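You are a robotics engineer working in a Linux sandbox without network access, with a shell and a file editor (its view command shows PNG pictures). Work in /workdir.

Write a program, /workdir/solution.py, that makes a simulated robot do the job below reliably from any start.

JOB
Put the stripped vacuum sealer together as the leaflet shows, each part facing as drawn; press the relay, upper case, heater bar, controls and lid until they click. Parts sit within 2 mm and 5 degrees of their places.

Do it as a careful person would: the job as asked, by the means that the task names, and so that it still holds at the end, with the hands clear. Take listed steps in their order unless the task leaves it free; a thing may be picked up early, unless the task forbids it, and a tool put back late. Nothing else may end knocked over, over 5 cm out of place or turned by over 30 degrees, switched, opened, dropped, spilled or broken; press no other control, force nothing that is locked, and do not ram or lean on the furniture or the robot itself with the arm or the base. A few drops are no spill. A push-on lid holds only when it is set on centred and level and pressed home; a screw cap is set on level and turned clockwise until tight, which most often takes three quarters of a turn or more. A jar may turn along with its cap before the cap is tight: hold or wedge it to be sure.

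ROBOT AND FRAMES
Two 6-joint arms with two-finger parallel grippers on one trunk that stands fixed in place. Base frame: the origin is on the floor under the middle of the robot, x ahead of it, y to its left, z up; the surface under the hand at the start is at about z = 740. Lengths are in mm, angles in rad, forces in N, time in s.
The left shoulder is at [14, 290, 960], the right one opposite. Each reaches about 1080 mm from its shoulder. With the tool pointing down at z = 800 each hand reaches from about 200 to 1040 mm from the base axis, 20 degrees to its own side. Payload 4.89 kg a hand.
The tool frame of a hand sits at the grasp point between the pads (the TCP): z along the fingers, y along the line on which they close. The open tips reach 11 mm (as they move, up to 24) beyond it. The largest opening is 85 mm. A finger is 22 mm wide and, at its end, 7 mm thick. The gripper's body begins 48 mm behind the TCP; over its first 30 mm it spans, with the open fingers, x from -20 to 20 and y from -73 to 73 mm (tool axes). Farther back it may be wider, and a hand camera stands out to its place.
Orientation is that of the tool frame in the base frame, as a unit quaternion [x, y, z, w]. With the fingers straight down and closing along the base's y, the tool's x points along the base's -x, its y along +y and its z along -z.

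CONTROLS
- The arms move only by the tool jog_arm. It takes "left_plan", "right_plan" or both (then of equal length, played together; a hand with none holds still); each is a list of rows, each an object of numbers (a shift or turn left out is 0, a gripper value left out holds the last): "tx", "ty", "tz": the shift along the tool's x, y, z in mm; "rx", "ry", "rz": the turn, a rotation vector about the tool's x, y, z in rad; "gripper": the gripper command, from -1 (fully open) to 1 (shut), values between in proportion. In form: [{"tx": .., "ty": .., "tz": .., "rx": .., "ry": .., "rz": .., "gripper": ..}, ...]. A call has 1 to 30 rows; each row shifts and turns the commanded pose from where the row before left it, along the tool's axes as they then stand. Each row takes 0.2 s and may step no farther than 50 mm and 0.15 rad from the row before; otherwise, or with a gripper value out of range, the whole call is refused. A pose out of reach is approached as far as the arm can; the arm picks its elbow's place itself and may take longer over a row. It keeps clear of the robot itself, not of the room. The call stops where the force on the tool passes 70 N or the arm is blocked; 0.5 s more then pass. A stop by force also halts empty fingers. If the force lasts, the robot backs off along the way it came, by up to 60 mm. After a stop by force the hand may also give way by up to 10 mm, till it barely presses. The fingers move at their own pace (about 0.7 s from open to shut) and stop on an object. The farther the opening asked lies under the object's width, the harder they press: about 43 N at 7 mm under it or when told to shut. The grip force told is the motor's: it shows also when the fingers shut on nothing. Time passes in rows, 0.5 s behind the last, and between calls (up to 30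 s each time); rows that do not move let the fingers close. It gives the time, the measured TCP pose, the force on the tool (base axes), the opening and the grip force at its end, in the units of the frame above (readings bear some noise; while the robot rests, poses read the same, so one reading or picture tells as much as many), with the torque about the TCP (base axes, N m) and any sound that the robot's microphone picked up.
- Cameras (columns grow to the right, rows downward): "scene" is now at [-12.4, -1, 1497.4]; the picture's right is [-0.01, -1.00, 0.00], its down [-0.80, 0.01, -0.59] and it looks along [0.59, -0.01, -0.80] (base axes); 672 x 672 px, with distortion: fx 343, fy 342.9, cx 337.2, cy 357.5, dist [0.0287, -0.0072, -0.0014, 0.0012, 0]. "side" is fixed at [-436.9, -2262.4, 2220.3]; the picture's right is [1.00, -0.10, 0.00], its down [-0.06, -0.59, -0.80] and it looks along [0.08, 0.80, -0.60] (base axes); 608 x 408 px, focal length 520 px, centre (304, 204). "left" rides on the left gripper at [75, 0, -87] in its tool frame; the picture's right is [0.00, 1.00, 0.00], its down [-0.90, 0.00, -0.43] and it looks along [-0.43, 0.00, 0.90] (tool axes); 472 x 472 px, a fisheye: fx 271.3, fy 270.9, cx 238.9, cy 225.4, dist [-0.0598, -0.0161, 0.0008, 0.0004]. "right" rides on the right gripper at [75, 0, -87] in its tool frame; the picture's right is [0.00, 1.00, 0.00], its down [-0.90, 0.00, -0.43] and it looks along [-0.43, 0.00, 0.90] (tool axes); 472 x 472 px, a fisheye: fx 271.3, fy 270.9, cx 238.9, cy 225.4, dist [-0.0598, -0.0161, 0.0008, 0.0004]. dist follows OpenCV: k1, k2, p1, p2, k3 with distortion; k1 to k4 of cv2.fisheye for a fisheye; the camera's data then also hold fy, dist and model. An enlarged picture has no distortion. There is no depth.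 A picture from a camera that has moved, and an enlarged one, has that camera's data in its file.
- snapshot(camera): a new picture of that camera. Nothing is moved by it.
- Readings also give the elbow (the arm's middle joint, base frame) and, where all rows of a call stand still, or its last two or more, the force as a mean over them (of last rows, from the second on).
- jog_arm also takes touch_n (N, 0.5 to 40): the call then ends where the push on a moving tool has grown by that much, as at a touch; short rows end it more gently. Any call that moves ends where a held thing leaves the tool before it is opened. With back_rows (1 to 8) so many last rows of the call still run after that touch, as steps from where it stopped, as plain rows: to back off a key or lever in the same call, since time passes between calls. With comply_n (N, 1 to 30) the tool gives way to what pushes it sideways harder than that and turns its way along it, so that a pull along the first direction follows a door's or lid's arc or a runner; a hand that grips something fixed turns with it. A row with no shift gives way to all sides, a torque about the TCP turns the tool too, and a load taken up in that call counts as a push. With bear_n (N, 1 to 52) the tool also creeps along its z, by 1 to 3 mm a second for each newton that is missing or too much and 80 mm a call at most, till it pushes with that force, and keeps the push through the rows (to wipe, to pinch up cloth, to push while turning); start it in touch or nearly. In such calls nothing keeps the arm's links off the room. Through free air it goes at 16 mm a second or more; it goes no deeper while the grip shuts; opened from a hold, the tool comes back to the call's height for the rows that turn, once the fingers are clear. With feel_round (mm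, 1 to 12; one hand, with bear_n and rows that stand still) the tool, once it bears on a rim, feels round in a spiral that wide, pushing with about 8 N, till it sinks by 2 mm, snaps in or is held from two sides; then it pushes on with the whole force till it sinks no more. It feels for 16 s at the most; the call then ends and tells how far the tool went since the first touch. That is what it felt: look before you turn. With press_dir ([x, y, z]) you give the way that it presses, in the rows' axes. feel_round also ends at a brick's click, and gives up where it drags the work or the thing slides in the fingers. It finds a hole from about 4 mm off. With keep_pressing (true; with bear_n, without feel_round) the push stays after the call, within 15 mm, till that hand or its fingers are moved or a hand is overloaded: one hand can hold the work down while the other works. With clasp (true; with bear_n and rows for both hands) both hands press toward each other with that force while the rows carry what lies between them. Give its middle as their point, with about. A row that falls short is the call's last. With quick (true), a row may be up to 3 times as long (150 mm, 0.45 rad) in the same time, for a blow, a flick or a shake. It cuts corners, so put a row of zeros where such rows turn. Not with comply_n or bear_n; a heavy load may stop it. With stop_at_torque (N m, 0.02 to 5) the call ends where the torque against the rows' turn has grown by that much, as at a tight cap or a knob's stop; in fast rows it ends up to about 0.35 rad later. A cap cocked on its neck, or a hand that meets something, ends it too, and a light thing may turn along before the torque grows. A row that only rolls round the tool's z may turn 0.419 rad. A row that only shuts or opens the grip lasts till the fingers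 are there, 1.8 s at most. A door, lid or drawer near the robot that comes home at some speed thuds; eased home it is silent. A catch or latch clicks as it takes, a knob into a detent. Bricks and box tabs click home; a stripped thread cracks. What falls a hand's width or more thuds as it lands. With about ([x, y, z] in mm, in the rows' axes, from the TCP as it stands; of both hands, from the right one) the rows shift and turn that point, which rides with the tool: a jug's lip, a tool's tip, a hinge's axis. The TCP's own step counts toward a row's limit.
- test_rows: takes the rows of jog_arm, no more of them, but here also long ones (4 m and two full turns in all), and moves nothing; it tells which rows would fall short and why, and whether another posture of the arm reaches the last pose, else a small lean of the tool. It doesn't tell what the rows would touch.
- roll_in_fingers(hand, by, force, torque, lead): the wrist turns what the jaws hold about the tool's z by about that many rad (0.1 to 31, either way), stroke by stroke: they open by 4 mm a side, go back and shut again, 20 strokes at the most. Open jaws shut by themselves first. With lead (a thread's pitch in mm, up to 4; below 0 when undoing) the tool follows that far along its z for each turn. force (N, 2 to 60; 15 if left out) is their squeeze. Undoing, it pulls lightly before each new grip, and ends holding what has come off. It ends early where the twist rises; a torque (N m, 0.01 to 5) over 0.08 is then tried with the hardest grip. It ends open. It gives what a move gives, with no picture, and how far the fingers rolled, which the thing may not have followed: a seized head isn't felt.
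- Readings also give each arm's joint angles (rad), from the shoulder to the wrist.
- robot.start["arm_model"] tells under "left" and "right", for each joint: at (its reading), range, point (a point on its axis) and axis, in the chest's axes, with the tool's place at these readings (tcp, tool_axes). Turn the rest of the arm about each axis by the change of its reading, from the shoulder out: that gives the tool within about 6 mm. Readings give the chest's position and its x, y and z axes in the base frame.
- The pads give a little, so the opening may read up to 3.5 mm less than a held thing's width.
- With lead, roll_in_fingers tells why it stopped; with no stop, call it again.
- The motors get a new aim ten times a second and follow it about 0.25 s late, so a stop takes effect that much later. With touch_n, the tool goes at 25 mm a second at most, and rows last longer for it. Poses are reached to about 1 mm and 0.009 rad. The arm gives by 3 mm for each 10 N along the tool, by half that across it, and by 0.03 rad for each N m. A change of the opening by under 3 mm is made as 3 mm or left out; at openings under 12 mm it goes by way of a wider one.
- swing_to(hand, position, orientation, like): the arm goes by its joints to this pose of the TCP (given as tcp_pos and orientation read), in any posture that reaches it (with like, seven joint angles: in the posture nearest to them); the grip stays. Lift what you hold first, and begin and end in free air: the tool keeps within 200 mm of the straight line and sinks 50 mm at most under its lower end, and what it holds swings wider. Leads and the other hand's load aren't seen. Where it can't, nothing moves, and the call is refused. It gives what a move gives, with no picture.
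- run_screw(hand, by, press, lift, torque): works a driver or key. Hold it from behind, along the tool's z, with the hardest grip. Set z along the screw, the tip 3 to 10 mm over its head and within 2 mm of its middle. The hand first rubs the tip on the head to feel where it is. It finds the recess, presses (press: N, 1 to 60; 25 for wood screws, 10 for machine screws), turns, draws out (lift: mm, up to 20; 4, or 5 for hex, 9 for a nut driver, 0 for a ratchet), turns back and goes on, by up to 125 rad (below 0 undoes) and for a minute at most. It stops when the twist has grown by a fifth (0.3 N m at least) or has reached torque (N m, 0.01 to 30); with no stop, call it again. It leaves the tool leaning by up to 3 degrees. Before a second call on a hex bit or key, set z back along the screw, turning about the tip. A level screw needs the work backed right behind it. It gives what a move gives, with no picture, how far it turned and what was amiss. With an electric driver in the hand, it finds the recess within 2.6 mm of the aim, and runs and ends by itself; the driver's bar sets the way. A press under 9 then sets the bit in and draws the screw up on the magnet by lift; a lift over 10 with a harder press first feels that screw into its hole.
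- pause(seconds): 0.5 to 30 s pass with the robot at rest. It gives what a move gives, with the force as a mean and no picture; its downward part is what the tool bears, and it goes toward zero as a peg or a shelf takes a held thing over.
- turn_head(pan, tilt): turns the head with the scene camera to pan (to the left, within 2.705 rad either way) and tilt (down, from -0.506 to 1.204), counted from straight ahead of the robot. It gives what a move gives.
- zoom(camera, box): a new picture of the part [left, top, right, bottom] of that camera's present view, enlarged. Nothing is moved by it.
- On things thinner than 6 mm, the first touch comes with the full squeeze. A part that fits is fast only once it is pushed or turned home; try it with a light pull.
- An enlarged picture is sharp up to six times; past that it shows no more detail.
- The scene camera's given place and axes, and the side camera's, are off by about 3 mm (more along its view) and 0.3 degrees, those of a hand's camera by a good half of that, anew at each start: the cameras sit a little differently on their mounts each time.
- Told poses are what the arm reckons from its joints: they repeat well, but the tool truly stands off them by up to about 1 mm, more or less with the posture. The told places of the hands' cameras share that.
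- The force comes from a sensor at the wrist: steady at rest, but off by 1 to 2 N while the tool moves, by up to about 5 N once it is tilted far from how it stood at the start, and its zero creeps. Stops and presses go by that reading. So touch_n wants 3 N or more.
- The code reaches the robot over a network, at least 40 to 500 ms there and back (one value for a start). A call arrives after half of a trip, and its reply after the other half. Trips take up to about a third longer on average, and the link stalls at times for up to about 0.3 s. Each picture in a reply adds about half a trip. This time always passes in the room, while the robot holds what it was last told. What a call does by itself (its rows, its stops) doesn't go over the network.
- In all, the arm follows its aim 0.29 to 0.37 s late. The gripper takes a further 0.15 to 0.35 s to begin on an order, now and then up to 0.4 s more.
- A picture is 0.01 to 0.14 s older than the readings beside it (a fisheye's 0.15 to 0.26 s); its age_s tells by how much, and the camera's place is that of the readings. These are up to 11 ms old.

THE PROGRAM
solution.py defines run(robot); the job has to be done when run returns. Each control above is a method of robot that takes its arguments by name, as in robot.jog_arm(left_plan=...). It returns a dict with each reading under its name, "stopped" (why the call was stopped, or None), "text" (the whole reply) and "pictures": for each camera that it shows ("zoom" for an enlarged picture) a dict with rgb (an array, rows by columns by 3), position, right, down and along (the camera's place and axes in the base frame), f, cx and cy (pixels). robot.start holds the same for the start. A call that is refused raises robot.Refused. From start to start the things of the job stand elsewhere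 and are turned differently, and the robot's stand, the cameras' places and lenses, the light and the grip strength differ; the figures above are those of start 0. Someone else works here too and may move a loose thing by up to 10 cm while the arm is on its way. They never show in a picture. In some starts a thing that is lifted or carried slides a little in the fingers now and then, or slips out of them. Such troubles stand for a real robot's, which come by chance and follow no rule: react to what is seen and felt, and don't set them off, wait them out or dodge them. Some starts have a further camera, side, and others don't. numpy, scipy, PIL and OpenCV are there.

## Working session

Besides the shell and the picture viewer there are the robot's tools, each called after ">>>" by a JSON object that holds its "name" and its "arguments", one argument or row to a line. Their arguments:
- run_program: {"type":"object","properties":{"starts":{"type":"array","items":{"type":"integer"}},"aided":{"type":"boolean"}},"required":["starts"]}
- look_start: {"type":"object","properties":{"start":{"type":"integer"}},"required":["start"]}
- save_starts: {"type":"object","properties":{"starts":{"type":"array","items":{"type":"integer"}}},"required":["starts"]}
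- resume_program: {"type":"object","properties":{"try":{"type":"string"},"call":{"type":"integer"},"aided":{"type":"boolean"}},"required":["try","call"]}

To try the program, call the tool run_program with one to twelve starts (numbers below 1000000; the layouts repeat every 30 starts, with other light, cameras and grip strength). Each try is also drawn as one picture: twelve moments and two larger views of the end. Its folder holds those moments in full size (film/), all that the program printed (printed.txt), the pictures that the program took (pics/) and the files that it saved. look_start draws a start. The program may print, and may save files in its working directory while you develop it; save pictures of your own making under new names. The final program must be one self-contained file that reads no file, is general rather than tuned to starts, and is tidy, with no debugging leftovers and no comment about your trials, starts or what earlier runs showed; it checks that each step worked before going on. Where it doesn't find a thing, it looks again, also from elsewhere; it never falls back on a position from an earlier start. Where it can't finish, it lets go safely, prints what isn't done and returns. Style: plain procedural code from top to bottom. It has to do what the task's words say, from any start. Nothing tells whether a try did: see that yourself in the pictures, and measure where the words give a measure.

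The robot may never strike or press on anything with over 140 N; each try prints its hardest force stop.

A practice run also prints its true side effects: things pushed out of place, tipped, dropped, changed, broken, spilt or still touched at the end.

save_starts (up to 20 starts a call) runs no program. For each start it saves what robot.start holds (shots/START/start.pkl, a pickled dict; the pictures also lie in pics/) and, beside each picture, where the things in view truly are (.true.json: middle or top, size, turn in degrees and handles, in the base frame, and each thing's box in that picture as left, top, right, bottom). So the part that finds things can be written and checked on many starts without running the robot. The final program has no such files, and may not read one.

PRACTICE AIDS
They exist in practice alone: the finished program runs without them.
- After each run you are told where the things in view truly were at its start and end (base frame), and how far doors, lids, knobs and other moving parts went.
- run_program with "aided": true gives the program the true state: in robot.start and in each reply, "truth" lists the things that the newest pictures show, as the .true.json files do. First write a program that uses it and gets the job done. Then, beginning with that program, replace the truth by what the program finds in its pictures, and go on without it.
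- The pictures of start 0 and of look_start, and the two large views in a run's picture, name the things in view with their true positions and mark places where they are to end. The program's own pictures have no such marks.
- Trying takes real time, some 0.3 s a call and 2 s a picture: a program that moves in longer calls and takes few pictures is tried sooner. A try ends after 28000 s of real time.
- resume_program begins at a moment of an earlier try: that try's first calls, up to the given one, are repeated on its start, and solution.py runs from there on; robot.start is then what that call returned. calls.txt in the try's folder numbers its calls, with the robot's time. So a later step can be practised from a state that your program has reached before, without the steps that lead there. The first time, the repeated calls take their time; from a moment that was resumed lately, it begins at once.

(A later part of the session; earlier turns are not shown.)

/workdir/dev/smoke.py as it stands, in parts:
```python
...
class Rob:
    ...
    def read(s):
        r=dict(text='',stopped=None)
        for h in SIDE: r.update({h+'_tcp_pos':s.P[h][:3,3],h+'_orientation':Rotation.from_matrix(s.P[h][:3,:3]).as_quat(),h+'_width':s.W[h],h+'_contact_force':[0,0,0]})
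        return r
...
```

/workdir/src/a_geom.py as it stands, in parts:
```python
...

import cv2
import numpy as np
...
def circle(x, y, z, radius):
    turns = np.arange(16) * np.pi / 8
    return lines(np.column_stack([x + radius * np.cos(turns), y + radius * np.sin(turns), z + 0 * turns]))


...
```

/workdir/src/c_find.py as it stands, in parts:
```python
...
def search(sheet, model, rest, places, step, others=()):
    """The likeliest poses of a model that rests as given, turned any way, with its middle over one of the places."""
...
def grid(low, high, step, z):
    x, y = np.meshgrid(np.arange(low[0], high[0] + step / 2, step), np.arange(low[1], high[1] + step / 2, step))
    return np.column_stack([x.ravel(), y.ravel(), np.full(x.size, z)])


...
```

View /workdir/runs/046_start42/film.png

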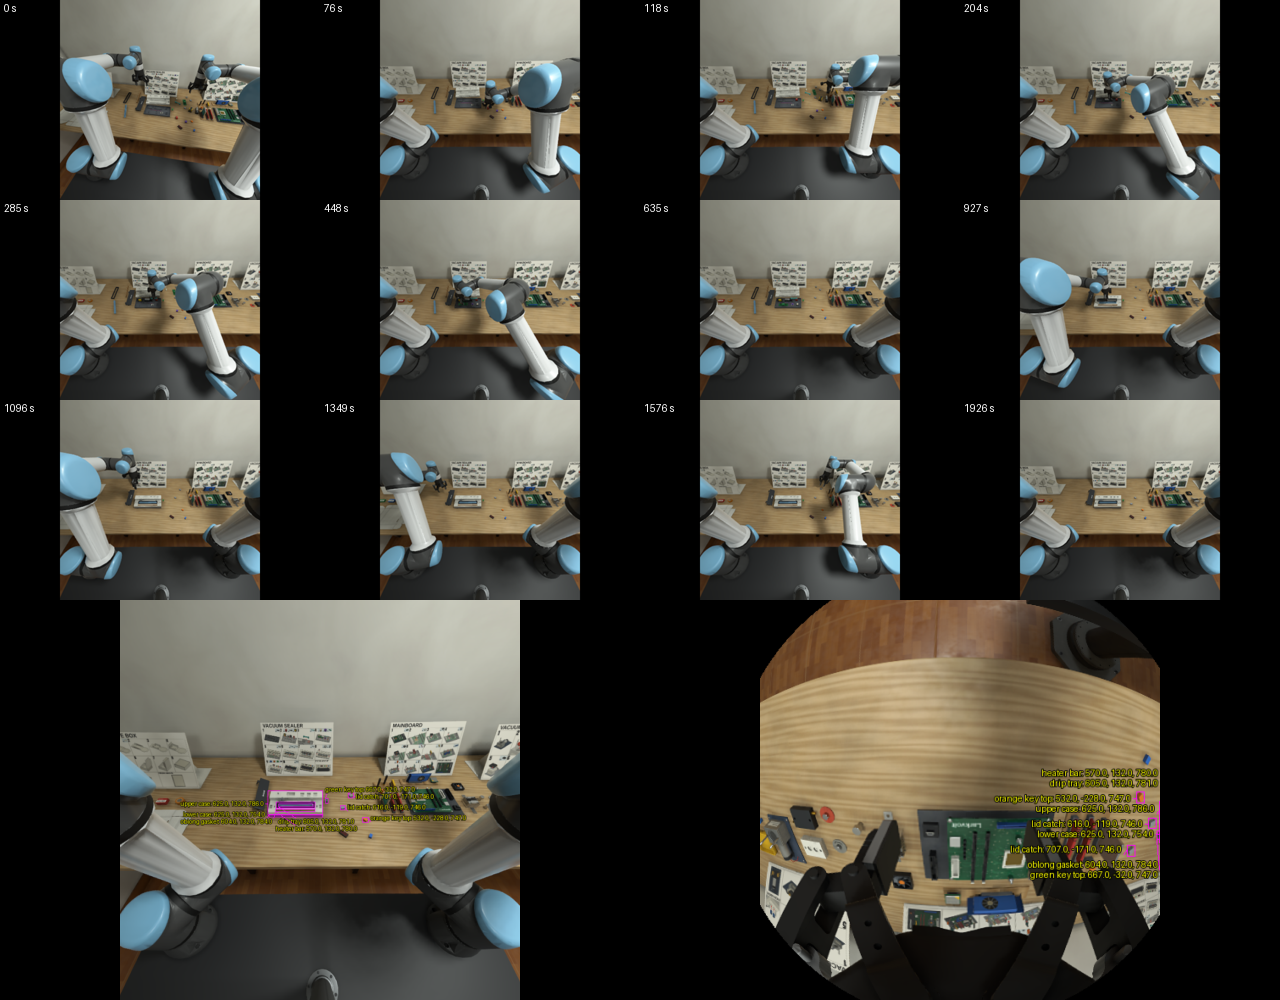

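```bash
cd /workdir; cat dev/v.py | head -60; for d in runs/04[3-6]*; do echo -n "$d: "; awk '/^== knob/{f=1} /^== catch/{f=0} f' $d/log.txt | grep -E "refit_case|to go" | head -5 | sed -e 's/ *best v[0-9]* refit_case built//' -e 's/  */ /g' | tr '\n' ';' | cut -c1-260; echo; done
```

```text
from lib import *
import sys
def load(run):
    d=glob.glob(f'/workdir/runs/{run}*')[0]
    return pickle.load(open(d+'/log.pkl','rb'))
def built(n):
    j=dict(done=SEATS[:n]);build(j);return j['built']
def view_of(e):
    rgb=cv2.imdecode(e['jpg'],1)
    return dict(make_view(dict(rgb=rgb,f=e['f'],cx=e['centre'][0]+.5,cy=e['centre'][1]+.5),e['frame']))
def show(e,over=True,s=1,gam=0.7):
    v=view_of(e);last={}
    for nm,f0,f1,m,who in e['fits']:
        if nm not in last or who!=last[nm][2] or m>last[nm][1]: last[nm]=(f1,m,who)
    items=[(built(e['done']) if nm=='built' else hand_model(e['width']) if nm=='hand' else MODELS[nm],f) for nm,(f,m,w) in last.items()]
    if 'things' in e: items=[(built(e['done']) if k=='lower case' else MODELS[k],f) for k,f in e['things']]
    im=draw(v,[],s=s,gam=gam)
    if over:
        for i,it in enumerate(items):
            oth=([(hand_model(e['width']),e['tool'])] if 'tool' in e else [])+[o for j,o in enumerate(items) if j!=i and 'tool' in e]
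            draw(v,[it],oth,s=s,im=im)
    return im
if __name__=='__main__':
    V=load(sys.argv[1])['views']
    if len(sys.argv)==2: print(' '.join('%d:%s'%(e['id'],e['tag']) for e in V))
    else:
        ids=sys.argv[2].split(',');s=float(sys.argv[4]) if len(sys.argv)>4 else 1
        mont([show(V[int(i.rstrip('r'))],not i.endswith('r'),s) for i in ids],int(sys.argv[3]),'/workdir/pics/m.png',1,['%s %s'%(i,V[int(i.rstrip('r'))]['tag']) for i in ids])
runs/043_start25:  m0.72 d[0.2 -0.6 0.0 | -0.0 0.0 -0.1]; m0.57 d[-0.5 0.4 0.0 | 0.0 0.0 0.4]; to go 14.6 off [-0.07 -0.19]; to go 2.5 off [0.47 0.16]; to go -3.2 off [ 0.36 -0.02];

runs/043_start26:  m0.70 d[1.4 0.9 0.0 | 0.0 -0.0 0.1]; m0.47 d[-0.7 -1.0 -0.0 | 0.0 0.0 0.2]; to go 15.0 off [-0.14 -0.23]; to go 2.3 off [-0.77 -0.07]; to go -2.3 off [-1.01 0.04];

runs/043_start27:  m0.74 d[-0.5 0.3 0.0 | 0.0 -0.0 -0.3]; m0.57 d[-0.2 -0.5 0.0 | 0.0 -0.0 -0.1]; to go 15.8 off [ 0.06 -0.45]; to go 2.4 off [-0.38 -0.72]; to go -2.3 off [-0.62 -0.24];

runs/043_start28:  m0.70 d[0.8 0.2 0.0 | 0.0 0.0 -0.0]; m0.54 d[-1.2 0.2 -0.0 | -0.0 -0.0 -0.3]; to go 15.0 off [ 0.35 -0.31]; to go 2.2 off [0.26 0.42]; to go -2.7 off [0.32 0.81];

runs/043_start29:  m0.80 d[-0.6 -0.6 0.0 | 0.0 -0.0 0.3]; m0.43 d[-0.4 -0.5 0.0 | -0.0 -0.0 0.2]; to go 14.9 off [-0.48 -0.37]; to go 2.1 off [-0.67 -0.48]; to go -4.1 off [-1.27 -0.59];

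runs/044_start30:  m0.82 d[0.1 0.3 0.0 | 0.0 -0.0 -0.1]; m0.61 d[0.0 0.4 -0.0 | -0.0 0.0 -0.3]; to go 15.5 off [-0.38 0.46]; to go 2.1 off [-0.92 0.12]; to go -1.8 off [-1.41 -0.11];

runs/044_start31:  m0.73 d[-0.6 0.3 0.0 | 0.0 0.0 -0.2]; m0.57 d[-1.0 2.1 0.0 | -0.0 0.0 -0.2]; to go 15.4 off [-0.35 -0.01]; to go 10.1 off [-0.45 -0.11]; m0.58 d[-1.1 1.9 -0.0 | -0.0 0.0 -0.2];

runs/044_start32:  m0.81 d[-0.2 0.0 0.0 | 0.0 -0.0 -0.2]; m0.66 d[-0.2 0.1 0.0 | 0.0 -0.0 -0.2]; to go 14.9 off [0.38 0.21]; to go 2.6 off [-0.58 0.01]; to go -2.5 off [ 0.02 -0.07];

runs/044_start33:  m0.75 d[0.2 -0.5 0.0 | 0.0 -0.0 0.2]; m0.71 d[0.4 1.3 0.0 | 0.0 -0.0 0.2]; to go 14.6 off [ 0.18 -0.54]; to go 10.1 off [-0.41 -0.31]; m0.72 d[0.6 -1.1 0.0 | 0.0 -0.0 0.3];

runs/044_start34:  m0.76 d[0.2 1.1 0.0 | 0.0 -0.0 -0.0]; m0.63 d[0.5 1.8 -0.0 | -0.0 0.0 0.0]; to go 15.1 off [-0.28 -0.3 ]; to go 9.7 off [-0.17 -0.24]; m0.73 d[0.0 -0.0 0.0 | 0.0 0.0 -0.0];

runs/044_start35:  m0.70 d[0.8 0.5 0.0 | 0.0 0.0 0.1]; m0.55 d[-1.3 1.0 0.0 | 0.0 -0.0 -0.2]; to go 15.3 off [0.22 0.42]; to go 2.4 off [0.68 0.97]; to go -1.9 off [0.69 1.17];

runs/044_start36:  m0.75 d[0.0 0.5 0.0 | -0.0 -0.0 -0.0]; m0.59 d[0.6 -0.4 0.0 | -0.0 -0.0 0.1]; to go 15.9 off [0.14 0.18]; to go 1.9 off [ 0.28 -0.11]; to go -2.8 off [-0.13 -0.07];

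runs/044_start37:  m0.76 d[0.1 0.2 -0.0 | 0.0 -0.0 -0.2]; m0.58 d[0.0 -0.3 0.0 | 0.0 0.0 0.2]; to go 14.4 off [-0.37 0.3 ]; to go 2.4 off [0.06 0.85]; to go -3.1 off [0.46 1.07];

runs/045_start38:  m0.76 d[-1.5 0.0 -0.0 | 0.0 -0.0 -0.3]; m0.65 d[0.0 -0.2 0.0 | 0.0 0.0 0.1]; to go 15.0 off [-0.22 0.32]; to go 2.1 off [-0.03 0.44]; to go -3.0 off [1.38 0.22];

runs/045_start39:  m0.76 d[0.2 -0.1 0.0 | 0.0 -0.0 -0.0]; m0.54 d[-1.5 1.5 -0.0 | -0.0 -0.0 -0.2]; to go 15.0 off [-0.06 -0.35]; to go 2.0 off [0.21 0.36]; to go -4.1 off [0.52 0.53];

runs/045_start40:  m0.71 d[-0.1 0.0 0.0 | 0.0 -0.0 0.2]; m0.88 d[0.1 0.5 -0.0 | -0.0 -0.0 -0.3]; to go 15.5 off [0.35 0.07]; to go -0.4 off [-0.16 -0.36]; to go -2.6 off [-0.24 -0. ];

runs/046_start41:  m0.79 d[-1.1 1.0 0.0 | 0.0 0.0 -0.1]; m0.53 d[0.1 -0.8 -0.0 | -0.0 -0.0 0.1]; to go 15.2 off [-0.35 0.2 ]; to go 2.2 off [-0.52 0.58]; to go -3.1 off [-1.27 0.37];

runs/046_start42:  m0.64 d[0.6 0.0 0.0 | 0.0 0.0 -0.0]; m0.42 d[0.3 -1.6 0.0 | 0.0 -0.0 -0.2]; to go 15.4 off [ 0.05 -0.06]; to go 8.9 off [ 0.25 -0.16]; to go -3.3 off [-0.58 0.94];

runs/046_start43:  m0.80 d[-0.0 0.7 0.0 | 0.0 -0.0 -0.1]; m0.64 d[0.1 -0.3 0.0 | -0.0 -0.0 0.3]; to go 15.1 off [ 0.39 -0.08]; to go 2.2 off [-0.07 0.21]; to go -3.3 off [-0.88 0.22];

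runs/046_start44:  m0.87 d[0.0 -0.1 -0.0 | -0.0 0.0 -0.1]; m0.65 d[0.4 0.2 -0.0 | 0.0 0.0 -0.3]; to go 15.4 off [-0.47 -0.28]; to go 2.5 off [-0.07 0.02]; to go -2.1 off [-0.55 -0.59];

runs/046_start47:  m0.73 d[0.2 0.8 0.0 | 0.0 -0.0 0.2]; m0.55 d[0.4 -0.6 0.0 | -0.0 0.0 -0.3]; to go 15.2 off [ 0.25 -0.08]; to go 2.8 off [-0.14 -0.1 ]; to go -3.7 off [1.05 0.21];

runs/046_start68:  m0.78 d[1.3 -1.0 0.0 | 0.0 -0.0 -0.5]; m0.60 d[-0.3 0.0 0.0 | 0.0 0.0 0.2]; to go 15.1 off [-0.28 0.47]; to go 1.8 off [-0.09 0.32]; to go -3.9 off [0.56 0.25];
```

```bash
cd /workdir; python3 dev/v.py 046_start42 111,112,113 3 1.3 || python3 dev/v.py 046_start42 111 112 113
```

```text
(no output)
```

View /workdir/pics/m.png

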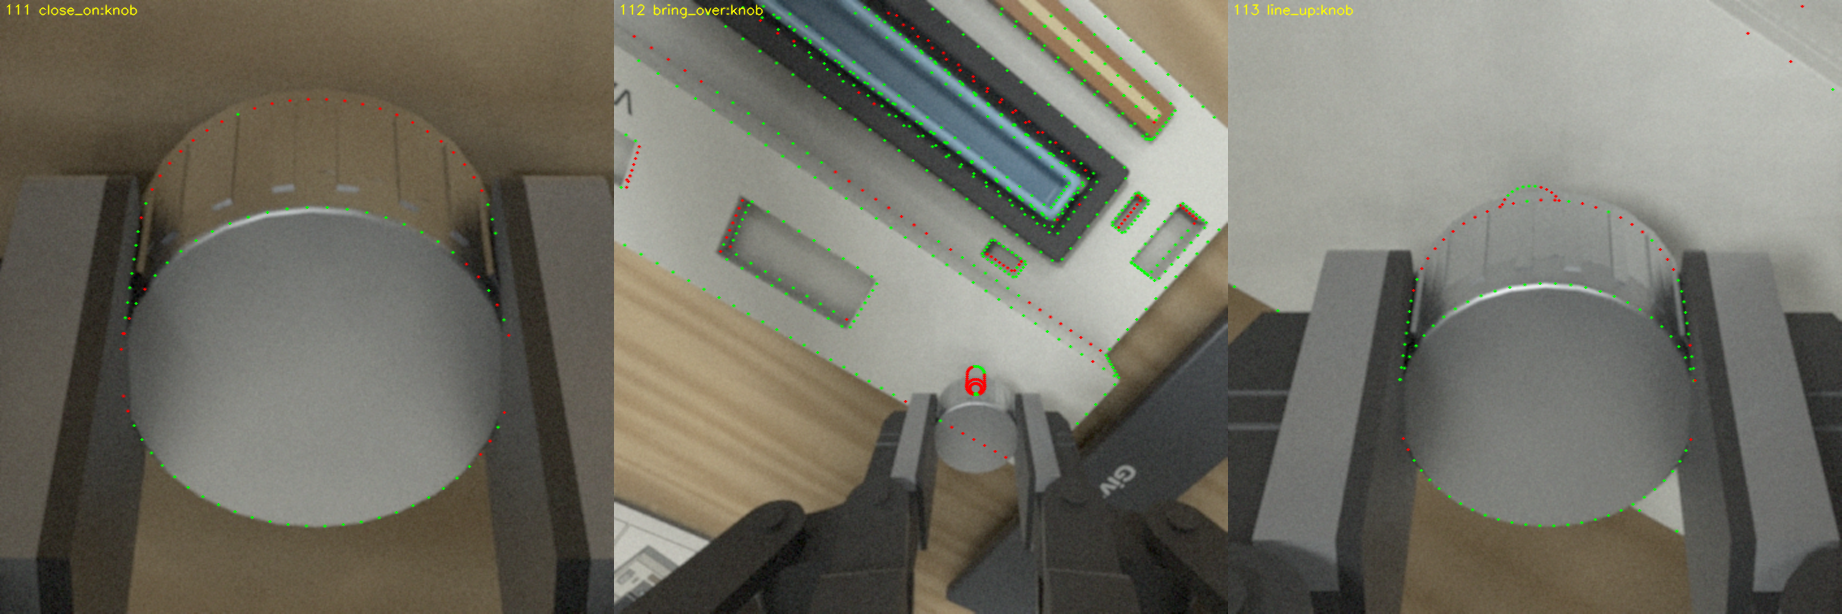

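```bash
cd /workdir; cat > dev/st.py <<'E'
import sys,glob,re,collections,numpy as np
S=collections.defaultdict(list)
for d in sorted(glob.glob('/workdir/runs/0*')):
    if not (sys.argv[1]<=d[14:17]<=sys.argv[2]): continue
    try: L=open(d+'/log.txt').read().split('\n')
    except: continue
    kind=None
    for i,l in enumerate(L):
        if l.startswith('== '): kind=l[3:l.index(' (')]; n=0
        if 'refit_case' in l and 'refit_load' in L[i-1]:
            m=re.search(r'm([\d.]+) d\[(\S+) (\S+)',l); n+=1
            tg=[float(x.split()[2]) for x in L[i:i+12] if 'to go' in x]
            S[kind].append((d[14:],n,float(m[1]),np.hypot(float(m[2]),float(m[3])),tg[1] if len(tg)>1 else np.nan))
for k,v in S.items():
    a=np.array([x[1:] for x in v]); f=a[a[:,0]==1]
    print('%-12s n%d retries %d merit min %.2f med %.2f  d med %.1f p90 %.1f max %.1f  togo %s'%(k,len(f),(a[:,0]>1).sum(),f[:,1].min(),np.median(f[:,1]),*np.percentile(f[:,2],[50,90,100]),np.sort(f[:,3])[[0,len(f)//2,-4,-3,-2,-1]]), [x[0] for x in v if x[1]==2])
E
python3 dev/st.py 039 046
```

```text
valve        n29 retries 0 merit min 0.41 med 0.48  d med 0.4 p90 0.7 max 1.0  togo [-0.4 -0.   0.2  0.2  0.3  2. ] []
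pump         n29 retries 1 merit min 0.55 med 0.64  d med 0.3 p90 0.5 max 0.9  togo [-0.3  0.1  0.3  0.3  0.3  0.5] ['043_start27']
transformer  n29 retries 2 merit min 0.42 med 0.55  d med 0.6 p90 1.7 max 2.4  togo [-0.5  0.1  0.5  3.6  5.4  5.7] ['040_start22', '043_start29']
pipe         n29 retries 1 merit min 0.53 med 0.63  d med 0.4 p90 0.6 max 0.9  togo [-1.1 -0.1  0.1  0.2  0.3  8.2] ['045_start38']
filter       n29 retries 0 merit min 0.39 med 0.49  d med 0.6 p90 0.9 max 1.0  togo [-0.3  0.1  0.3  0.3  3.8  4.3] []
relay        n29 retries 0 merit min 0.59 med 0.78  d med 0.3 p90 0.5 max 0.6  togo [0.3 1.3 3.  3.9 3.9 3.9] []
board        n29 retries 0 merit min 0.45 med 0.57  d med 0.3 p90 0.8 max 1.0  togo [-0.2 -0.   0.3  0.3  0.3  0.4] []
tray         n31 retries 4 merit min 0.59 med 0.71  d med 0.2 p90 0.6 max 0.7  togo [-0.2  0.2  2.   2.   2.1  3.6] ['040_start22', '040_start24', '044_start35']
heater       n31 retries 1 merit min 0.61 med 0.70  d med 0.3 p90 0.5 max 0.7  togo [0.8 1.6 2.7 3.5 3.6 9.4] ['046_start42']
gasket       n31 retries 0 merit min 0.62 med 0.73  d med 0.3 p90 0.4 max 0.5  togo [-0.7 -0.1  0.3  0.3  0.4  1.1] []
knob         n31 retries 5 merit min 0.42 med 0.58  d med 0.6 p90 1.9 max 2.3  togo [-0.4  2.3 10.  10.1 10.1 10.2] ['039_start18', '040_start20', '044_start31', '044_start33', '044_start34']
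catch        n60 retries 1 merit min 0.55 med 0.69  d med 0.6 p90 1.2 max 1.6  togo [0.6 1.3 6.5 6.6 6.7 7.9] ['046_start43']
blue key     n30 retries 7 merit min 0.38 med 0.73  d med 0.6 p90 0.9 max 1.8  togo [-0.2  0.3  5.   5.1  5.2  6.4] ['039_start18', '040_start21', '040_start24', '043_start26', '045_start38', '045_start39', '045_start40']
orange key   n30 retries 4 merit min 0.52 med 0.67  d med 0.3 p90 0.6 max 0.9  togo [-0.3  0.1  4.4  4.7  5.2  5.2] ['043_start28', '043_start29', '044_start35', '046_start47']
green key    n30 retries 6 merit min 0.47 med 0.69  d med 0.4 p90 0.8 max 1.1  togo [-0.4  0.2  4.6  5.1  5.4  5.7] ['043_start27', '044_start34', '044_start36', '044_start37', '046_start41', '046_start44']
display      n30 retries 17 merit min 0.45 med 0.73  d med 0.4 p90 0.8 max 1.0  togo [1.6 5.1 6.3 6.4 6.7 6.9] ['039_start17', '039_start18', '040_start20', '040_start21', '040_start22', '040_start24', '043_start27', '043_start28', '044_start31', '044_start34', '044_start36', '044_start37', '045_start38', '045_start39', '046_start43', '046_start47', '046_start68']
lid          n30 retries 0 merit min 0.54 med 0.67  d med 0.3 p90 0.5 max 0.6  togo [1.6 2.1 2.2 2.6 3.  4.2] []
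```

```bash
cd /workdir/runs; grep -n -B12 -A14 "stopped on its way" 046_start44/log.txt | cut -c1-260; sed -n 292,345p 046_start42/log.txt | cut -c1-220
```

```text
342-     sightings v67 ['0.51', '0.50', '0.46', '0.32', '0.29', '0.25']
343-     best v68 locate heater m0.95 d[2.5 -1.0 -0.0 | 0.0 0.0 0.0]
344-     best v68 locate heater m0.95 d[-2.8 0.7 -0.0 | 0.0 0.0 0.0]
345-     best v68 locate heater m0.76 d[-5.1 1.5 -0.0 | -0.0 -0.0 0.0]
346-  located heater [773.7 431.0 740.0 | -0.0 -0.0 161.7] [773.74 431.01 746.05]
347-  plan 1.4 left 10 24 seat
348-   #275 t496 l n6  -> [773.8 430.8 811.9] y-18.5 t-0.2 F[1.1, 1.1, -0.1] w23.9/0 
349-   #276 t499 l n13 {'touch_n': 8} -> [774.  430.9 771.3] y-18.5 t-0.2 F[0.4, 0.1, 0.3] w23.9/0 
350-   #277 t501 l n1  -> [774.1 430.9 771.4] y-18.5 t-0.2 F[0.6, 0.2, 0.4] w9.9/38 
351-     best v70 close_on heater m0.90 d[0.1 0.1 -0.0 | -0.0 -0.0 0.1]
352-  held [0.5 0.1 31.4 | 180.0 0.2 -0.1] vs plan [0.4 0.1 0.6 | -0.0 0.2 -0.1]
353-   #281 t503 l n15  -> [735.7 380.2 854.6] y-20.7 t-0.2 F[0.2, 0.5, -0.5] w0.0/29 stopped in row 4 (left hand): the held thing left the tool; the commanded pose is now the measured one
354: HITCH the left hand was stopped on its way
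355-   #282 t504 l n1  -> [735.2 380.1 890.1] y-20.9 t-0.2 F[0.3, 0.0, -0.6] w0.0/30 
356-   #284 t508 l n14  -> [ 469.   329.8 1219.5] y-0.2 t-0.3 F[0.3, 0.3, -0.4] w70.3/0 
357-   #286 t512 r n13  -> [ 470.7 -330.6 1220.6] y-0.3 t-0.3 F[0.7, -0.5, 0.7] w70.3/0 
358-     sightings v72 ['0.63', '0.63', '0.62', '0.45', '0.28', '0.28'] [787.3 450.5 745.0 | 90.0 0.0 -17.4] []
359-  believe [787.3 450.5 745.0 | 90.0 -0.0 -17.4]
360- survey ('high',) lower case [466.  24.]; heater [785. 445.]; gasket [655. 333.]; knob [ 716. -199.]; catch [ 456. -168.]; catch [ 524. -164.]; blue key [ 486. -229.]; orange key [ 606. -193.]; green key [ 485. -326.]; display [ 424. -318.]; lid [580. 249.
361-  plan 2.8 left 12.1 26.1 turn
362-   #296 t547 r n13  -> [ 419.4 -659.  1029.6] y-0.3 t-0.2 F[0.1, -0.3, 0.2] w70.3/0 
363-   #298 t551 l n15  -> [786.5 444.5 860.1] y72.5 t-0.2 F[0.6, 0.4, -0.4] w70.3/0 
364-     sightings v73 ['0.60', '0.57', '0.49', '0.49', '0.45', '0.44'] [779.7 451.4 745.0 | 90.0 -0.0 -16.9] []
365-     best v74 locate heater m0.71 d[0.3 0.2 -0.0 | -0.0 -0.0 -0.1]
366-     best v74 locate heater m0.80 d[0.4 0.3 -0.0 | -0.0 -0.0 0.0]
367-     best v74 locate heater m0.54 d[-0.6 -0.5 -0.0 | -0.0 -0.0 0.0]
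368-     best v74 locate heater m0.71 d[0.0 -0.7 -0.0 | -0.0 -0.0 1.2]
--
784-     sightings v151 ['0.67', '0.67', '0.43', '0.43', '0.36', '0.35']
785-     best v152 locate lid m0.81 d[0.1 0.3 -0.0 | -0.0 0.0 0.0]
786-     best v152 locate lid m0.81 d[0.1 0.3 -0.0 | -0.0 0.0 -0.0]
787-     best v152 locate lid m0.45 d[-1.6 1.2 0.0 | 0.0 0.0 0.2]
788-  located lid [575.4 242.3 740.0 | -0.0 0.0 -1.2] [575.51 248.41 752.7 ]
789-  plan 12.5 right 56 70 seat
790-   #625 t1193 r n6  -> [575.8 243.  816.9] y-1.0 t0.5 F[-0.9, -0.1, 1.7] w69.9/0 
791-   #626 t1197 r n13 {'touch_n': 8} -> [575.7 242.2 777.3] y-1.0 t0.5 F[-0.2, 0.1, 1.4] w69.9/0 
792-   #627 t1198 r n1  -> [575.7 242.1 777.5] y-1.0 t0.5 F[-0.3, 0.2, 1.6] w56.6/37 
793-     best v154 close_on lid m0.85 d[0.1 0.1 -0.0 | -0.0 -0.0 -0.1]
794-  held [-0.1 0.1 37.5 | -180.0 0.5 -179.9] vs plan [0.2 0.1 0.7 | -0.0 -0.5 0.1]
795-   #631 t1200 r n24  -> [562.9 214.8 866. ] y19.1 t-0.2 F[-1.0, -1.0, 1.5] w46.0/0 stopped in row 5 (right hand): the held thing left the tool; the commanded pose is now the measured one
796: HITCH the right hand was stopped on its way
797-   #632 t1201 r n1  -> [562.8 214.5 889.8] y19.0 t-0.1 F[-1.0, -0.1, 0.9] w46.0/0 
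798-   #634 t1205 l n13  -> [ 469.1  328.8 1218.5] y-0.2 t0.1 F[0.9, 0.5, -0.4] w69.9/0 
799-   #636 t1210 r n19  -> [ 470.4 -329.5 1220. ] y0.0 t0.2 F[-0.5, -0.1, 0.8] w69.9/0 
800-     sightings v156 ['0.66', '0.35', '0.34', '0.32', '0.29', '0.29'] [577.2 247.1 740.0 | -0.0 0.0 3.4] []
801-  believe [577.2 247.1 740.0 | 0.0 -0.0 3.4]
802- survey ('high',) lower case [467.  23.]; lid [577. 253.]
803-   #646 t1224 l n13  -> [ 421.2  661.5 1031.8] y-0.2 t0.1 F[0.5, 0.1, -0.1] w69.9/0 
804-   #648 t1228 r n14  -> [466.2  22.8 948.3] y53.7 t-0.0 F[-0.2, -0.6, 1.2] w69.9/0 
805-     sightings v157 ['0.59', '0.25', '0.24']
806-     best v158 locate built m0.81 d[-0.1 0.2 0.0 | 0.0 -0.0 0.0]
807-  located lower case [466.5 23.0 740.0 | -0.0 0.0 143.7] [466.54  23.   778.  ]
808-     best v158 refit_case built m0.80 d[-0.0 0.0 0.0 | 0.0 -0.0 0.0]
809-  HITCH? all in place True
810-  plan 12.5 right 56 70 seat
== upper case (call 232, 557 s real)
   #234 t472 r n25  -> [ 425.6 -660.7 1032.4] y0.5 t-0.2 F[-0.2, -0.3, 0.1] w69.9/0 
   #235 t474 r n3  -> [ 419.9 -659.7 1030.2] y0.5 t-0.2 F[-0.3, -0.9, 0.0] w69.9/0 
   #237 t478 l n17  -> [622.5 131.4 934.6] y-0.6 t0.2 F[0.5, 0.0, 1.3] w69.9/0 
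     sightings v53 ['0.49', '0.45', '0.26', '0.23', '0.21', '0.20']
     best v54 locate built m0.69 d[-0.0 -0.3 0.0 | -0.0 0.0 -0.0]
     best v54 locate built m0.69 d[0.1 -0.1 0.0 | -0.0 0.0 0.4]
  located lower case [625.6 133.1 740.0 | -0.0 -0.0 -90.1] [625.62 133.07 765.  ]
     best v54 refit_case built m0.69 d[0.0 -0.1 0.0 | -0.0 0.0 0.0]
  HITCH? all in place True
  plan 2.7 left 51 65 seat
   #242 t496 l n16  -> [828.7 157.1 896.3] y-85.7 t0.0 F[-0.1, -0.8, 1.6] w69.9/0 
     sightings v56 ['0.67', '0.50', '0.37', '0.31', '0.31', '0.24']
     best v57 locate upper case m0.77 d[-0.1 0.1 0.0 | 0.0 0.0 0.1]
     best v57 locate upper case m0.77 d[-2.5 0.5 0.0 | 0.0 0.0 1.5]
  located upper case [786.7 150.6 740.0 | -0.0 0.0 -85.7] [786.72 150.62 766.  ]
  plan 2.7 left 51 65 seat
   #247 t504 l n6  -> [826.9 154.  825.6] y-86.1 t0.0 F[0.6, -0.1, 1.2] w65.2/0 
   #248 t508 l n12 {'touch_n': 8} -> [826.9 153.8 785.1] y-86.2 t0.0 F[0.5, -0.8, 1.0] w65.2/0 
   #249 t509 l n1  -> [826.8 153.8 785.3] y-86.1 t0.0 F[0.8, -0.5, 1.2] w51.3/36 
     best v59 close_on upper case m0.73 d[0.1 -0.2 0.0 | 0.0 -0.0 0.4]
  held [-0.3 -40.4 45.3 | -180.0 0.0 179.6] vs plan [-0.0 0.1 -0.4 | -0.0 -0.0 -0.4]
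   #253 t512 l n11  -> [747.8 148.5 846.5] y-87.2 t-0.1 F[0.7, -0.1, 0.4] w41.2/0 stopped in row 5 (left hand): the held thing left the tool; the commanded pose is now the measured one
 HITCH the left hand was stopped on its way
   #254 t514 l n1  -> [747.  148.4 891.2] y-87.2 t-0.2 F[0.2, -0.8, 0.6] w41.2/0 
   #256 t519 l n19  -> [ 470.1  329.9 1219.7] y0.2 t0.2 F[0.9, -0.5, 0.7] w69.9/0 
   #258 t523 r n13  -> [ 466.4 -328.6 1219.2] y0.5 t-0.2 F[-0.6, -0.4, 0.2] w69.9/0 
   #259 t524 r n3  -> [ 470.1 -330.5 1220.3] y0.5 t-0.2 F[-0.6, -0.4, -0.1] w69.9/0 
     sightings v61 ['0.24', '0.18', '0.18', '0.17', '0.17', '0.16'] [791.7 156.6 740.0 | 0.0 0.0 -87.3] []
  believe None
 survey ('high',) lower case [626. 133.]; upper case None; tray [575. 487.]; heater [821. 414.]; gasket [794. 552.]; knob [ 901. -197.]; catch [ 710. -167.]; catch [ 849. -242.]; blue key [ 437. -237.]; orange key [ 534.
   #269 t561 r n13  -> [ 423.3 -660.2 1030. ] y0.5 t-0.2 F[-0.3, -0.8, -0.3] w69.9/0 
   #270 t562 r n3  -> [ 420.3 -660.  1030.2] y0.5 t-0.2 F[-0.3, -0.2, 0.2] w69.9/0 
   #272 t567 l n17  -> [706.9 146.  959.4] y-90.1 t0.0 F[0.3, -0.1, 1.6] w69.9/0 
     sightings v62 ['0.53', '0.52', '0.38', '0.32', '0.29', '0.28'] [791.6 152.0 740.0 | 0.0 -0.0 -87.6] []
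  believe None
   #275 t602 l n22  -> [ 420.   660.  1030.1] y-0.2 t-0.2 F[0.3, -0.4, 1.6] w69.9/0 
     sightings v63 ['0.24', '0.24', '0.17', '0.17', '0.16', '0.15'] [791.8 156.7 740.0 | 0.0 0.0 -87.2] []
  believe None
 survey ('aside',) lower case [626. 133.]; upper case None; tray [575. 487.]; heater [821. 414.]; gasket [794. 552.]; knob [ 901. -197.]; catch [ 710. -167.]; catch [ 848. -241.]; blue key [ 437. -237.]; orange key [ 534
   #285 t640 l n20  -> [692.  132.8 959.4] y-90.1 t0.1 F[0.6, -0.2, 1.4] w69.9/0 
     sightings v64 ['0.52', '0.47', '0.39', '0.33', '0.30', '0.28'] [791.4 152.3 740.0 | 0.0 -0.0 -87.7] []
  believe [791.4 152.3 740.0 | 0.0 -0.0 -87.7]
   #288 t674 l n17  -> [625.7 133.6 935. ] y0.0 t-0.2 F[0.9, -0.7, 1.2] w69.9/0 
     sightings v65 ['0.51', '0.51', '0.26', '0.24', '0.23']
     best v66 locate built m0.70 d[0.0 -0.3 0.0 | -0.0 0.0 0.1]
     best v66 locate built m0.70 d[-0.0 -0.1 0.0 | -0.0 0.0 -0.1]
  located lower case [625.9 133.0 740.0 | -0.0 -0.0 -90.1] [625.92 133.03 765.  ]
     best v66 refit_case built m0.70 d[-0.0 -0.0 0.0 | -0.0 0.0 0.0]
  HITCH? all in place True
  plan 2.7 left 51 65 seat
   #293 t693 l n16  -> [831.8 153.9 895.3] y-87.6 t0.1 F[0.7, -0.2, 1.9] w69.9/0 
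     sightings v68 ['0.68', '0.68', '0.38', '0.38', '0.33', '0.30'] [790.7 152.4 740.0 | -0.0 0.0 -87.8] []
     best v69 locate upper case m0.77 d[-0.2 0.2 0.0 | 0.0 0.0 0.1]
```

```bash
cd /workdir/runs; for d in 046_start43 046_start47 046_start68 044_start31 044_start34; do echo $d; awk '/^== display/{f=1} /^== lid/{f=0} f' $d/log.txt | awk '/held/{f=1} f' | grep -v refit_load | cut -c1-200 | sed 's/  */ /g'; done
```

```text
046_start43
 held [0.2 0.1 32.1 | 180.0 -0.2 0.1] vs plan [0.4 0.1 -0.0 | -0.0 -0.2 0.1]
 #542 t1164 r n14 -> [643.4 -1.1 860. ] y10.1 t0.1 F[0.4, -0.4, 0.4] w20.0/34 
 #543 t1166 r n3 -> [646.4 0.7 860. ] y10.1 t0.1 F[0.0, -0.2, 0.2] w20.0/34 
 best v136 refit_case built m0.67 d[0.0 0.2 0.0 | 0.0 -0.0 0.1]
 #545 t1170 r n9 {'touch_n': 6} -> [647.4 1. 839.5] y10.1 t0.1 F[0.2, -0.5, 0.6] w20.0/33 
 best v137 refit_case built m0.73 d[0.4 0.3 0.0 | -0.0 -0.0 -0.3]
 #547 t1173 r n1 -> [646.1 0.9 839.6] y9.6 t0.2 F[0.4, 0.1, 0.4] w20.0/33 
 #548 t1174 r n1 -> [647. 0.8 839.5] y9.6 t0.2 F[0.5, -0.2, 0.0] w20.0/33 
 to go 10.9 off [-0.07 0.34]
 #549 t1177 r n23 {'touch_n': 10} -> [647.6 1.1 835.3] y9.6 t-0.1 F[0.8, 0.1, 0.9] w20.0/33 TOUCH 11 
 to go 6.7 off [-0.91 0.1 ]
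 #550 t1179 r n3 -> [647.6 0.9 839. ] y9.6 t-0.1 F[0.3, -0.4, 0.1] w20.0/34 
 best v138 refit_case built m0.71 d[-0.1 -0.7 0.0 | -0.0 -0.0 0.3]
 #552 t1181 r n1 -> [646.5 1.1 838.7] y9.6 t0.5 F[0.1, -0.7, 0.1] w20.0/33 
 to go 10.1 off [ 0.48 -0.38]
 #553 t1185 r n22 {'touch_n': 10} -> [646.5 0.8 830.4] y9.6 t0.4 F[0.1, -0.5, 2.0] w20.0/34 TOUCH 15 
 to go 1.8 off [ 0.46 -0.21]
 #554 t1189 r n26 {'touch_n': 34} -> [646.1 0.8 829.1] y9.6 t0.2 F[-0.8, -0.7, 3.7] w20.0/33 heard: snap | TOUCH 19 
 to go 0.5 off [ 0.78 -0.33]
 #555 t1192 r n1 -> [646.2 0.9 828.6] y9.6 t0.7 F[0.3, 0.0, 0.5] w28.1/0 
 #556 t1193 r n1 -> [646. 0.5 853.5] y9.6 t0.7 F[-0.1, -0.1, -0.3] w28.1/0 
046_start47
 held [0.6 0.0 32.3 | -180.0 -0.1 179.7] vs plan [0.6 0.0 0.2 | -0.0 0.1 -0.3]
 #592 t1149 r n14 -> [638.1 83.8 858.6] y25.4 t-0.4 F[-0.2, -0.6, 0.5] w20.0/26 
 best v144 refit_case built m0.76 d[0.1 -0.3 0.0 | 0.0 0.0 0.1]
 #594 t1153 r n9 {'touch_n': 6} -> [640.3 84.8 839.1] y25.4 t-0.4 F[-0.6, -0.5, 0.8] w20.0/26 
 best v145 refit_case built m0.55 d[-0.0 0.3 0.0 | 0.0 0.0 0.2]
 #596 t1154 r n1 -> [640.4 84.8 839.2] y25.4 t-0.4 F[-0.6, -0.4, 0.9] w20.0/25 
 to go 10.4 off [ 0.57 -0.06]
 #597 t1157 r n22 {'touch_n': 10} -> [639.5 84.9 833.9] y25.4 t-0.4 F[-0.9, -1.0, 1.5] w20.0/26 TOUCH 11 
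 to go 5.1 off [-0.15 0.34]
 #598 t1159 r n4 -> [640.6 84.8 839.5] y25.4 t-0.4 F[-0.3, -0.7, 0.4] w20.0/26 
 best v146 refit_case built m0.49 d[1.3 0.7 0.0 | -0.0 0.0 -0.1]
 #600 t1160 r n1 -> [641.6 86. 839.3] y25.4 t-0.4 F[-0.7, -0.9, 0.5] w20.0/26 
 #601 t1161 r n1 -> [641.5 84.6 839.3] y25.4 t-0.4 F[-0.3, -0.6, 0.5] w20.0/25 
 #602 t1162 r n1 -> [641.4 85.9 839.2] y25.4 t-0.4 F[-0.8, -0.8, 0.4] w20.0/26 
 to go 10.4 off [0.39 0.38]
 #603 t1165 r n22 {'touch_n': 10} -> [641.4 85.7 834.9] y25.4 t-0.6 F[-0.1, -0.6, 2.3] w20.0/26 TOUCH 11 
 to go 6.1 off [0.41 0.11]
 #604 t1176 r n3 {'bear_n': 12, 'feel_round': 3} -> [639.1 82.1 830.3] y25.4 t0.1 F[-0.6, -0.3, 2.6] w20.0/26 the right tool went since the first touch: [-2.4, -3.7, -4.6] | stopped in row 3 (right
 to go 1.5 off [-3.56 -1.94]
 #605 t1181 r n26 {'touch_n': 34} -> [639.3 82.6 827.1] y25.4 t-0.2 F[-1.8, -0.7, 4.0] w20.0/25 heard: snap | TOUCH 22 
 to go -1.7 off [-3.04 -1.6 ]
 #606 t1182 r n1 -> [639.1 82.9 826.7] y25.4 t-0.2 F[-1.2, 1.0, 2.6] w27.9/0 
 #607 t1183 r n1 -> [639. 82.2 850.8] y25.4 t-0.2 F[-0.8, 0.0, -0.1] w27.9/0 
046_start68
 held [-0.3 0.0 32.4 | 180.0 -0.3 0.3] vs plan [-0.1 0.0 0.3 | -0.0 -0.3 0.3]
 #545 t1064 r n21 -> [465.5 69.6 861.5] y30.9 t0.1 F[0.3, 0.1, 0.1] w20.0/36 
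 #546 t1066 r n3 -> [462.6 68.4 860.6] y30.9 t0.1 F[0.2, 0.4, 0.0] w20.0/36 
 best v133 refit_case built m0.72 d[0.1 0.1 0.0 | -0.0 0.0 -0.1]
 #548 t1070 r n10 {'touch_n': 6} -> [462.6 69.6 839.5] y30.9 t0.1 F[0.3, 0.1, 0.6] w20.0/36 
 best v134 refit_case built m0.47 d[-0.0 0.4 0.0 | 0.0 0.0 0.3]
 #550 t1072 r n1 -> [462.6 69.6 839.5] y31.3 t0.1 F[0.3, 0.3, 0.3] w20.0/36 
 to go 10.6 off [0.15 0.17]
 #551 t1075 r n23 {'touch_n': 10} -> [462.2 69.2 833.8] y31.3 t0.1 F[0.1, 0.6, 0.4] w20.0/36 TOUCH 11 
 to go 4.9 off [-0.39 0.03]
 #552 t1077 r n4 -> [462.8 70.1 838.9] y31.3 t0.1 F[0.1, 0.5, -0.3] w20.0/37 
 best v135 refit_case built m0.55 d[-0.1 -0.3 0.0 | 0.0 -0.0 -0.2]
 #554 t1078 r n1 -> [462.8 68.9 839.1] y31.3 t0.1 F[0.0, 0.3, 0.0] w20.0/36 
 to go 10.2 off [ 0.05 -0.49]
 #555 t1082 r n22 {'touch_n': 10} -> [462.5 69. 830.3] y31.2 t0.1 F[-0.2, 0.1, 1.1] w20.0/36 TOUCH 14 
 to go 1.4 off [-0.14 -0.19]
 #556 t1087 r n25 {'touch_n': 34} -> [462.9 69.3 827. ] y31.2 t-0.1 F[-0.5, 0.2, 0.6] w20.0/37 heard: snap | TOUCH 20 
 to go -1.9 off [ 0.48 -0.17]
 #557 t1088 r n1 -> [462.9 68.4 826.9] y31.2 t-0.1 F[-0.1, 0.7, 0.1] w28.0/0 
 #558 t1089 r n1 -> [462.6 68. 851.1] y31.2 t-0.1 F[0.4, 0.4, 0.2] w28.0/0 
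044_start31
 held [1.0 -0.0 29.6 | -179.7 -0.0 90.0] vs plan [0.9 -0.0 -0.3 | 0.0 0.3 0.0]
 #553 t1055 r n10 -> [547. 11.1 857.2] y-1.5 t-0.5 F[0.0, 0.0, 0.0] w43.9/34 
 best v137 refit_case built m0.70 d[-0.9 -0.0 0.0 | 0.0 -0.0 0.0]
 #555 t1059 r n9 {'touch_n': 6} -> [549. 11.2 836.8] y-1.5 t-0.6 F[-0.1, 0.3, 0.3] w43.9/34 
 best v138 refit_case built m0.71 d[0.5 0.5 -0.0 | 0.0 0.0 0.2]
 #557 t1061 r n1 -> [549.1 12.2 836.9] y-1.5 t0.0 F[0.0, 0.0, 0.2] w43.9/34 
 to go 10.8 off [-0.37 -0.02]
 #558 t1064 r n23 {'touch_n': 10} -> [549.3 12.3 832.5] y-1.5 t-0.1 F[-0.1, 0.0, 0.8] w43.9/34 TOUCH 11 
 to go 6.4 off [-0.48 0.24]
 #559 t1065 r n4 -> [549.3 12. 836.3] y-1.5 t-0.1 F[0.0, 0.5, -0.3] w43.9/34 
 best v139 refit_case built m0.72 d[0.2 -0.2 -0.0 | -0.0 0.0 -0.2]
 #561 t1067 r n1 -> [549.4 11.2 836.2] y-2.1 t-0.1 F[0.1, 0.5, -0.3] w43.9/33 
 to go 10.1 off [0.28 0.08]
 #562 t1071 r n22 {'touch_n': 10} -> [548.7 11.4 827.9] y-2.1 t-0.1 F[-0.6, 0.2, 1.5] w43.9/34 TOUCH 15 
 to go 1.8 off [ 0.16 -0.63]
 #563 t1075 r n26 {'touch_n': 34} -> [549. 11.3 825.4] y-2.1 t-0.2 F[-3.6, 0.0, 2.2] w43.9/34 heard: snap | TOUCH 19 
 to go -0.7 off [ 0.25 -0.27]
 #564 t1077 r n1 -> [548.8 11.4 824.5] y-2.1 t-0.2 F[-0.3, 0.3, 0.3] w52.9/0 
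 #565 t1078 r n1 -> [548.7 11. 849.5] y-2.1 t-0.2 F[0.0, 0.2, 0.0] w52.9/0 
044_start34
 held [0.6 -0.0 32.6 | 180.0 -0.4 -180.0] vs plan [0.4 -0.0 0.5 | 0.0 0.4 0.0]
 #529 t1026 r n13 -> [560.7 15.6 862.3] y-90.6 t-0.2 F[-0.4, 0.4, -0.5] w19.9/39 
 best v137 refit_case built m0.70 d[-0.9 -0.0 0.0 | 0.0 0.0 -0.3]
 #531 t1031 r n10 {'touch_n': 6} -> [560.8 15.7 839.3] y-91.1 t-0.3 F[-0.3, 0.5, -0.2] w19.9/39 
 best v138 refit_case built m0.45 d[0.2 0.0 0.0 | 0.0 -0.0 -0.1]
 #533 t1032 r n1 -> [561.7 14.7 839.4] y-91.1 t-0.3 F[-0.4, 0.6, -0.2] w19.9/38 
 to go 10.3 off [0.35 0.36]
 #534 t1035 r n22 {'touch_n': 10} -> [561.8 15.3 834.8] y-91.1 t-0.3 F[-0.3, 1.0, 0.7] w19.9/39 TOUCH 11 
 to go 5.7 off [-0.25 0.45]
 #535 t1037 r n4 -> [561.8 14.7 839.8] y-91.1 t-0.3 F[-0.3, 0.6, -0.7] w19.9/38 
 best v139 refit_case built m0.49 d[-0.1 -0.0 0.0 | 0.0 -0.0 0.1]
 #537 t1039 r n1 -> [560.6 14.7 839.6] y-91.1 t-0.3 F[-0.6, 0.9, -0.6] w19.9/38 
 #538 t1040 r n1 -> [561.8 14.6 839.7] y-91.1 t-0.3 F[-0.5, 0.6, -0.6] w19.9/38 
 to go 10.6 off [0.47 0.6 ]
 #539 t1043 r n23 {'touch_n': 10} -> [561.7 15.4 834.7] y-91.1 t-0.3 F[-0.3, 1.0, 0.9] w19.9/39 TOUCH 11 
 to go 5.6 off [-0.33 0.49]
 #540 t1053 r n3 {'bear_n': 12, 'feel_round': 3} -> [560.2 17.3 830.9] y-91.0 t-1.0 F[-0.2, 0.8, 0.9] w19.9/39 the right tool went since the first touch: [-1.7, 2.0, -3.7] | stopped in row 3 (right
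 to go 1.8 off [-1.83 -0.77]
 #541 t1057 r n26 {'touch_n': 34} -> [560.6 17.3 829.3] y-91.0 t-0.9 F[-0.5, 0.3, 0.1] w19.9/39 heard: snap | TOUCH 19 
 to go 0.2 off [-1.88 -0.33]
 #542 t1059 r n1 -> [560.7 17.3 829.3] y-91.0 t-0.9 F[-0.4, 0.4, -0.6] w28.1/0 
 #543 t1060 r n1 -> [560. 17.1 854.3] y-91.0 t-0.9 F[-0.2, 0.5, -0.7] w28.1/0 
```

```bash
cd /workdir; cat > dev/st2.py <<'E'
import sys,glob,re,collections,numpy as np
import matplotlib; matplotlib.use('Agg'); import matplotlib.pyplot as plt
S=collections.defaultdict(list)
dep={'display':5.5,'blue key':5,'green key':5,'orange key':5,'knob':10,'catch':8,'transformer':6,'relay':6}
for d in sorted(glob.glob('/workdir/runs/0*')):
    if not (sys.argv[1]<=d[14:17]<=sys.argv[2]): continue
    try: L=open(d+'/log.txt').read().split('\n')
    except: continue
    kind=None
    for i,l in enumerate(L):
        if l.startswith('== '): kind=l[3:l.index(' (')]
        if kind in dep and 'to go' in l and "{'touch_n': 10}" in L[i-1] and 'to go' in L[i-2]:
            a=[float(x) for x in re.findall(r'-?\d+\.?\d*',L[i-2])]; b=[float(x) for x in re.findall(r'-?\d+\.?\d*',l)]
            S['key' if 'key' in kind else kind].append(a[1:]+b[1:]+[b[0]>dep[kind]-1.3])
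fig,ax=plt.subplots(2,3,figsize=(15,10))
for (k,v),x in zip(S.items(),ax.ravel()):
    v=np.array(v); c=np.where(v[:,4],'r','g'); x.scatter(v[:,2],v[:,3],c=c); x.set_title(k); x.grid(); x.set_xlim(-1.6,1.6); x.set_ylim(-1.6,1.6)
plt.savefig('/workdir/pics/m.png',dpi=70)
E
python3 dev/st2.py 030 046 2>&1 | tail -3
```

```text
    import matplotlib; matplotlib.use('Agg'); import matplotlib.pyplot as plt
    ^^^^^^^^^^^^^^^^^
ModuleNotFoundError: No module named 'matplotlib'
```

```bash
cd /workdir; python3 - <<'E'
s=open('dev/st2.py').read().replace("import matplotlib; matplotlib.use('Agg'); import matplotlib.pyplot as plt","import cv2")
s=s[:s.index('fig,ax')]+'''
ims=[]
for k,v in S.items():
    v=np.array(v); im=np.full((400,400,3),255,np.uint8)
    for g in (-1,-.5,0,.5,1): cv2.line(im,(int(200+g*125),0),(int(200+g*125),400),(200,200,200) if g else (0,0,0)); cv2.line(im,(0,int(200+g*125)),(400,int(200+g*125)),(200,200,200) if g else (0,0,0))
    for r in v:
        p=(r[0:2]+r[2:4])/2; cv2.circle(im,(int(200+125*p[0]),int(200-125*p[1])),4,(0,0,255) if r[4] else (0,160,0),-1)
    cv2.putText(im,k,(5,20),0,.7,(0,0,0)); ims.append(im)
    print(k,len(v),v[:,4].mean().round(2),v[v[:,4]==1,:4].mean(0).round(2),v[v[:,4]==0,:4].mean(0).round(2))
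while len(ims)<6: ims.append(ims[0]*0)
cv2.imwrite('pics/m.png',np.vstack([np.hstack(ims[:3]),np.hstack(ims[3:])]))
'''
open('dev/st2.py','w').write(s)
E
python3 dev/st2.py 030 046 2>&1 | tail -8
```

```text
numpy/_core/_methods.py:136: RuntimeWarning: invalid value encountered in divide
  ret = um.true_divide(
knob 50 0.26 [-0.   -0.1   0.01 -0.04] [ 0.05  0.02 -0.03  0.09]
catch 85 0.02 [ 0.24 -0.36  0.14 -0.52] [-0.02  0.05 -0.05  0.14]
key 152 0.26 [-0.12  0.07 -0.06  0.01] [ 0.   -0.07 -0.02 -0.07]
display 63 0.52 [ 0.1  -0.    0.09  0.01] [ 0.06 -0.    0.05 -0.13]
transformer 41 0.07 [-0.28 -0.05 -0.26 -0.88] [-0.03 -0.05  0.21 -0.02]
relay 39 0.0 [nan nan nan nan] [-0.02 -0.05 -0.09 -0.03]
```

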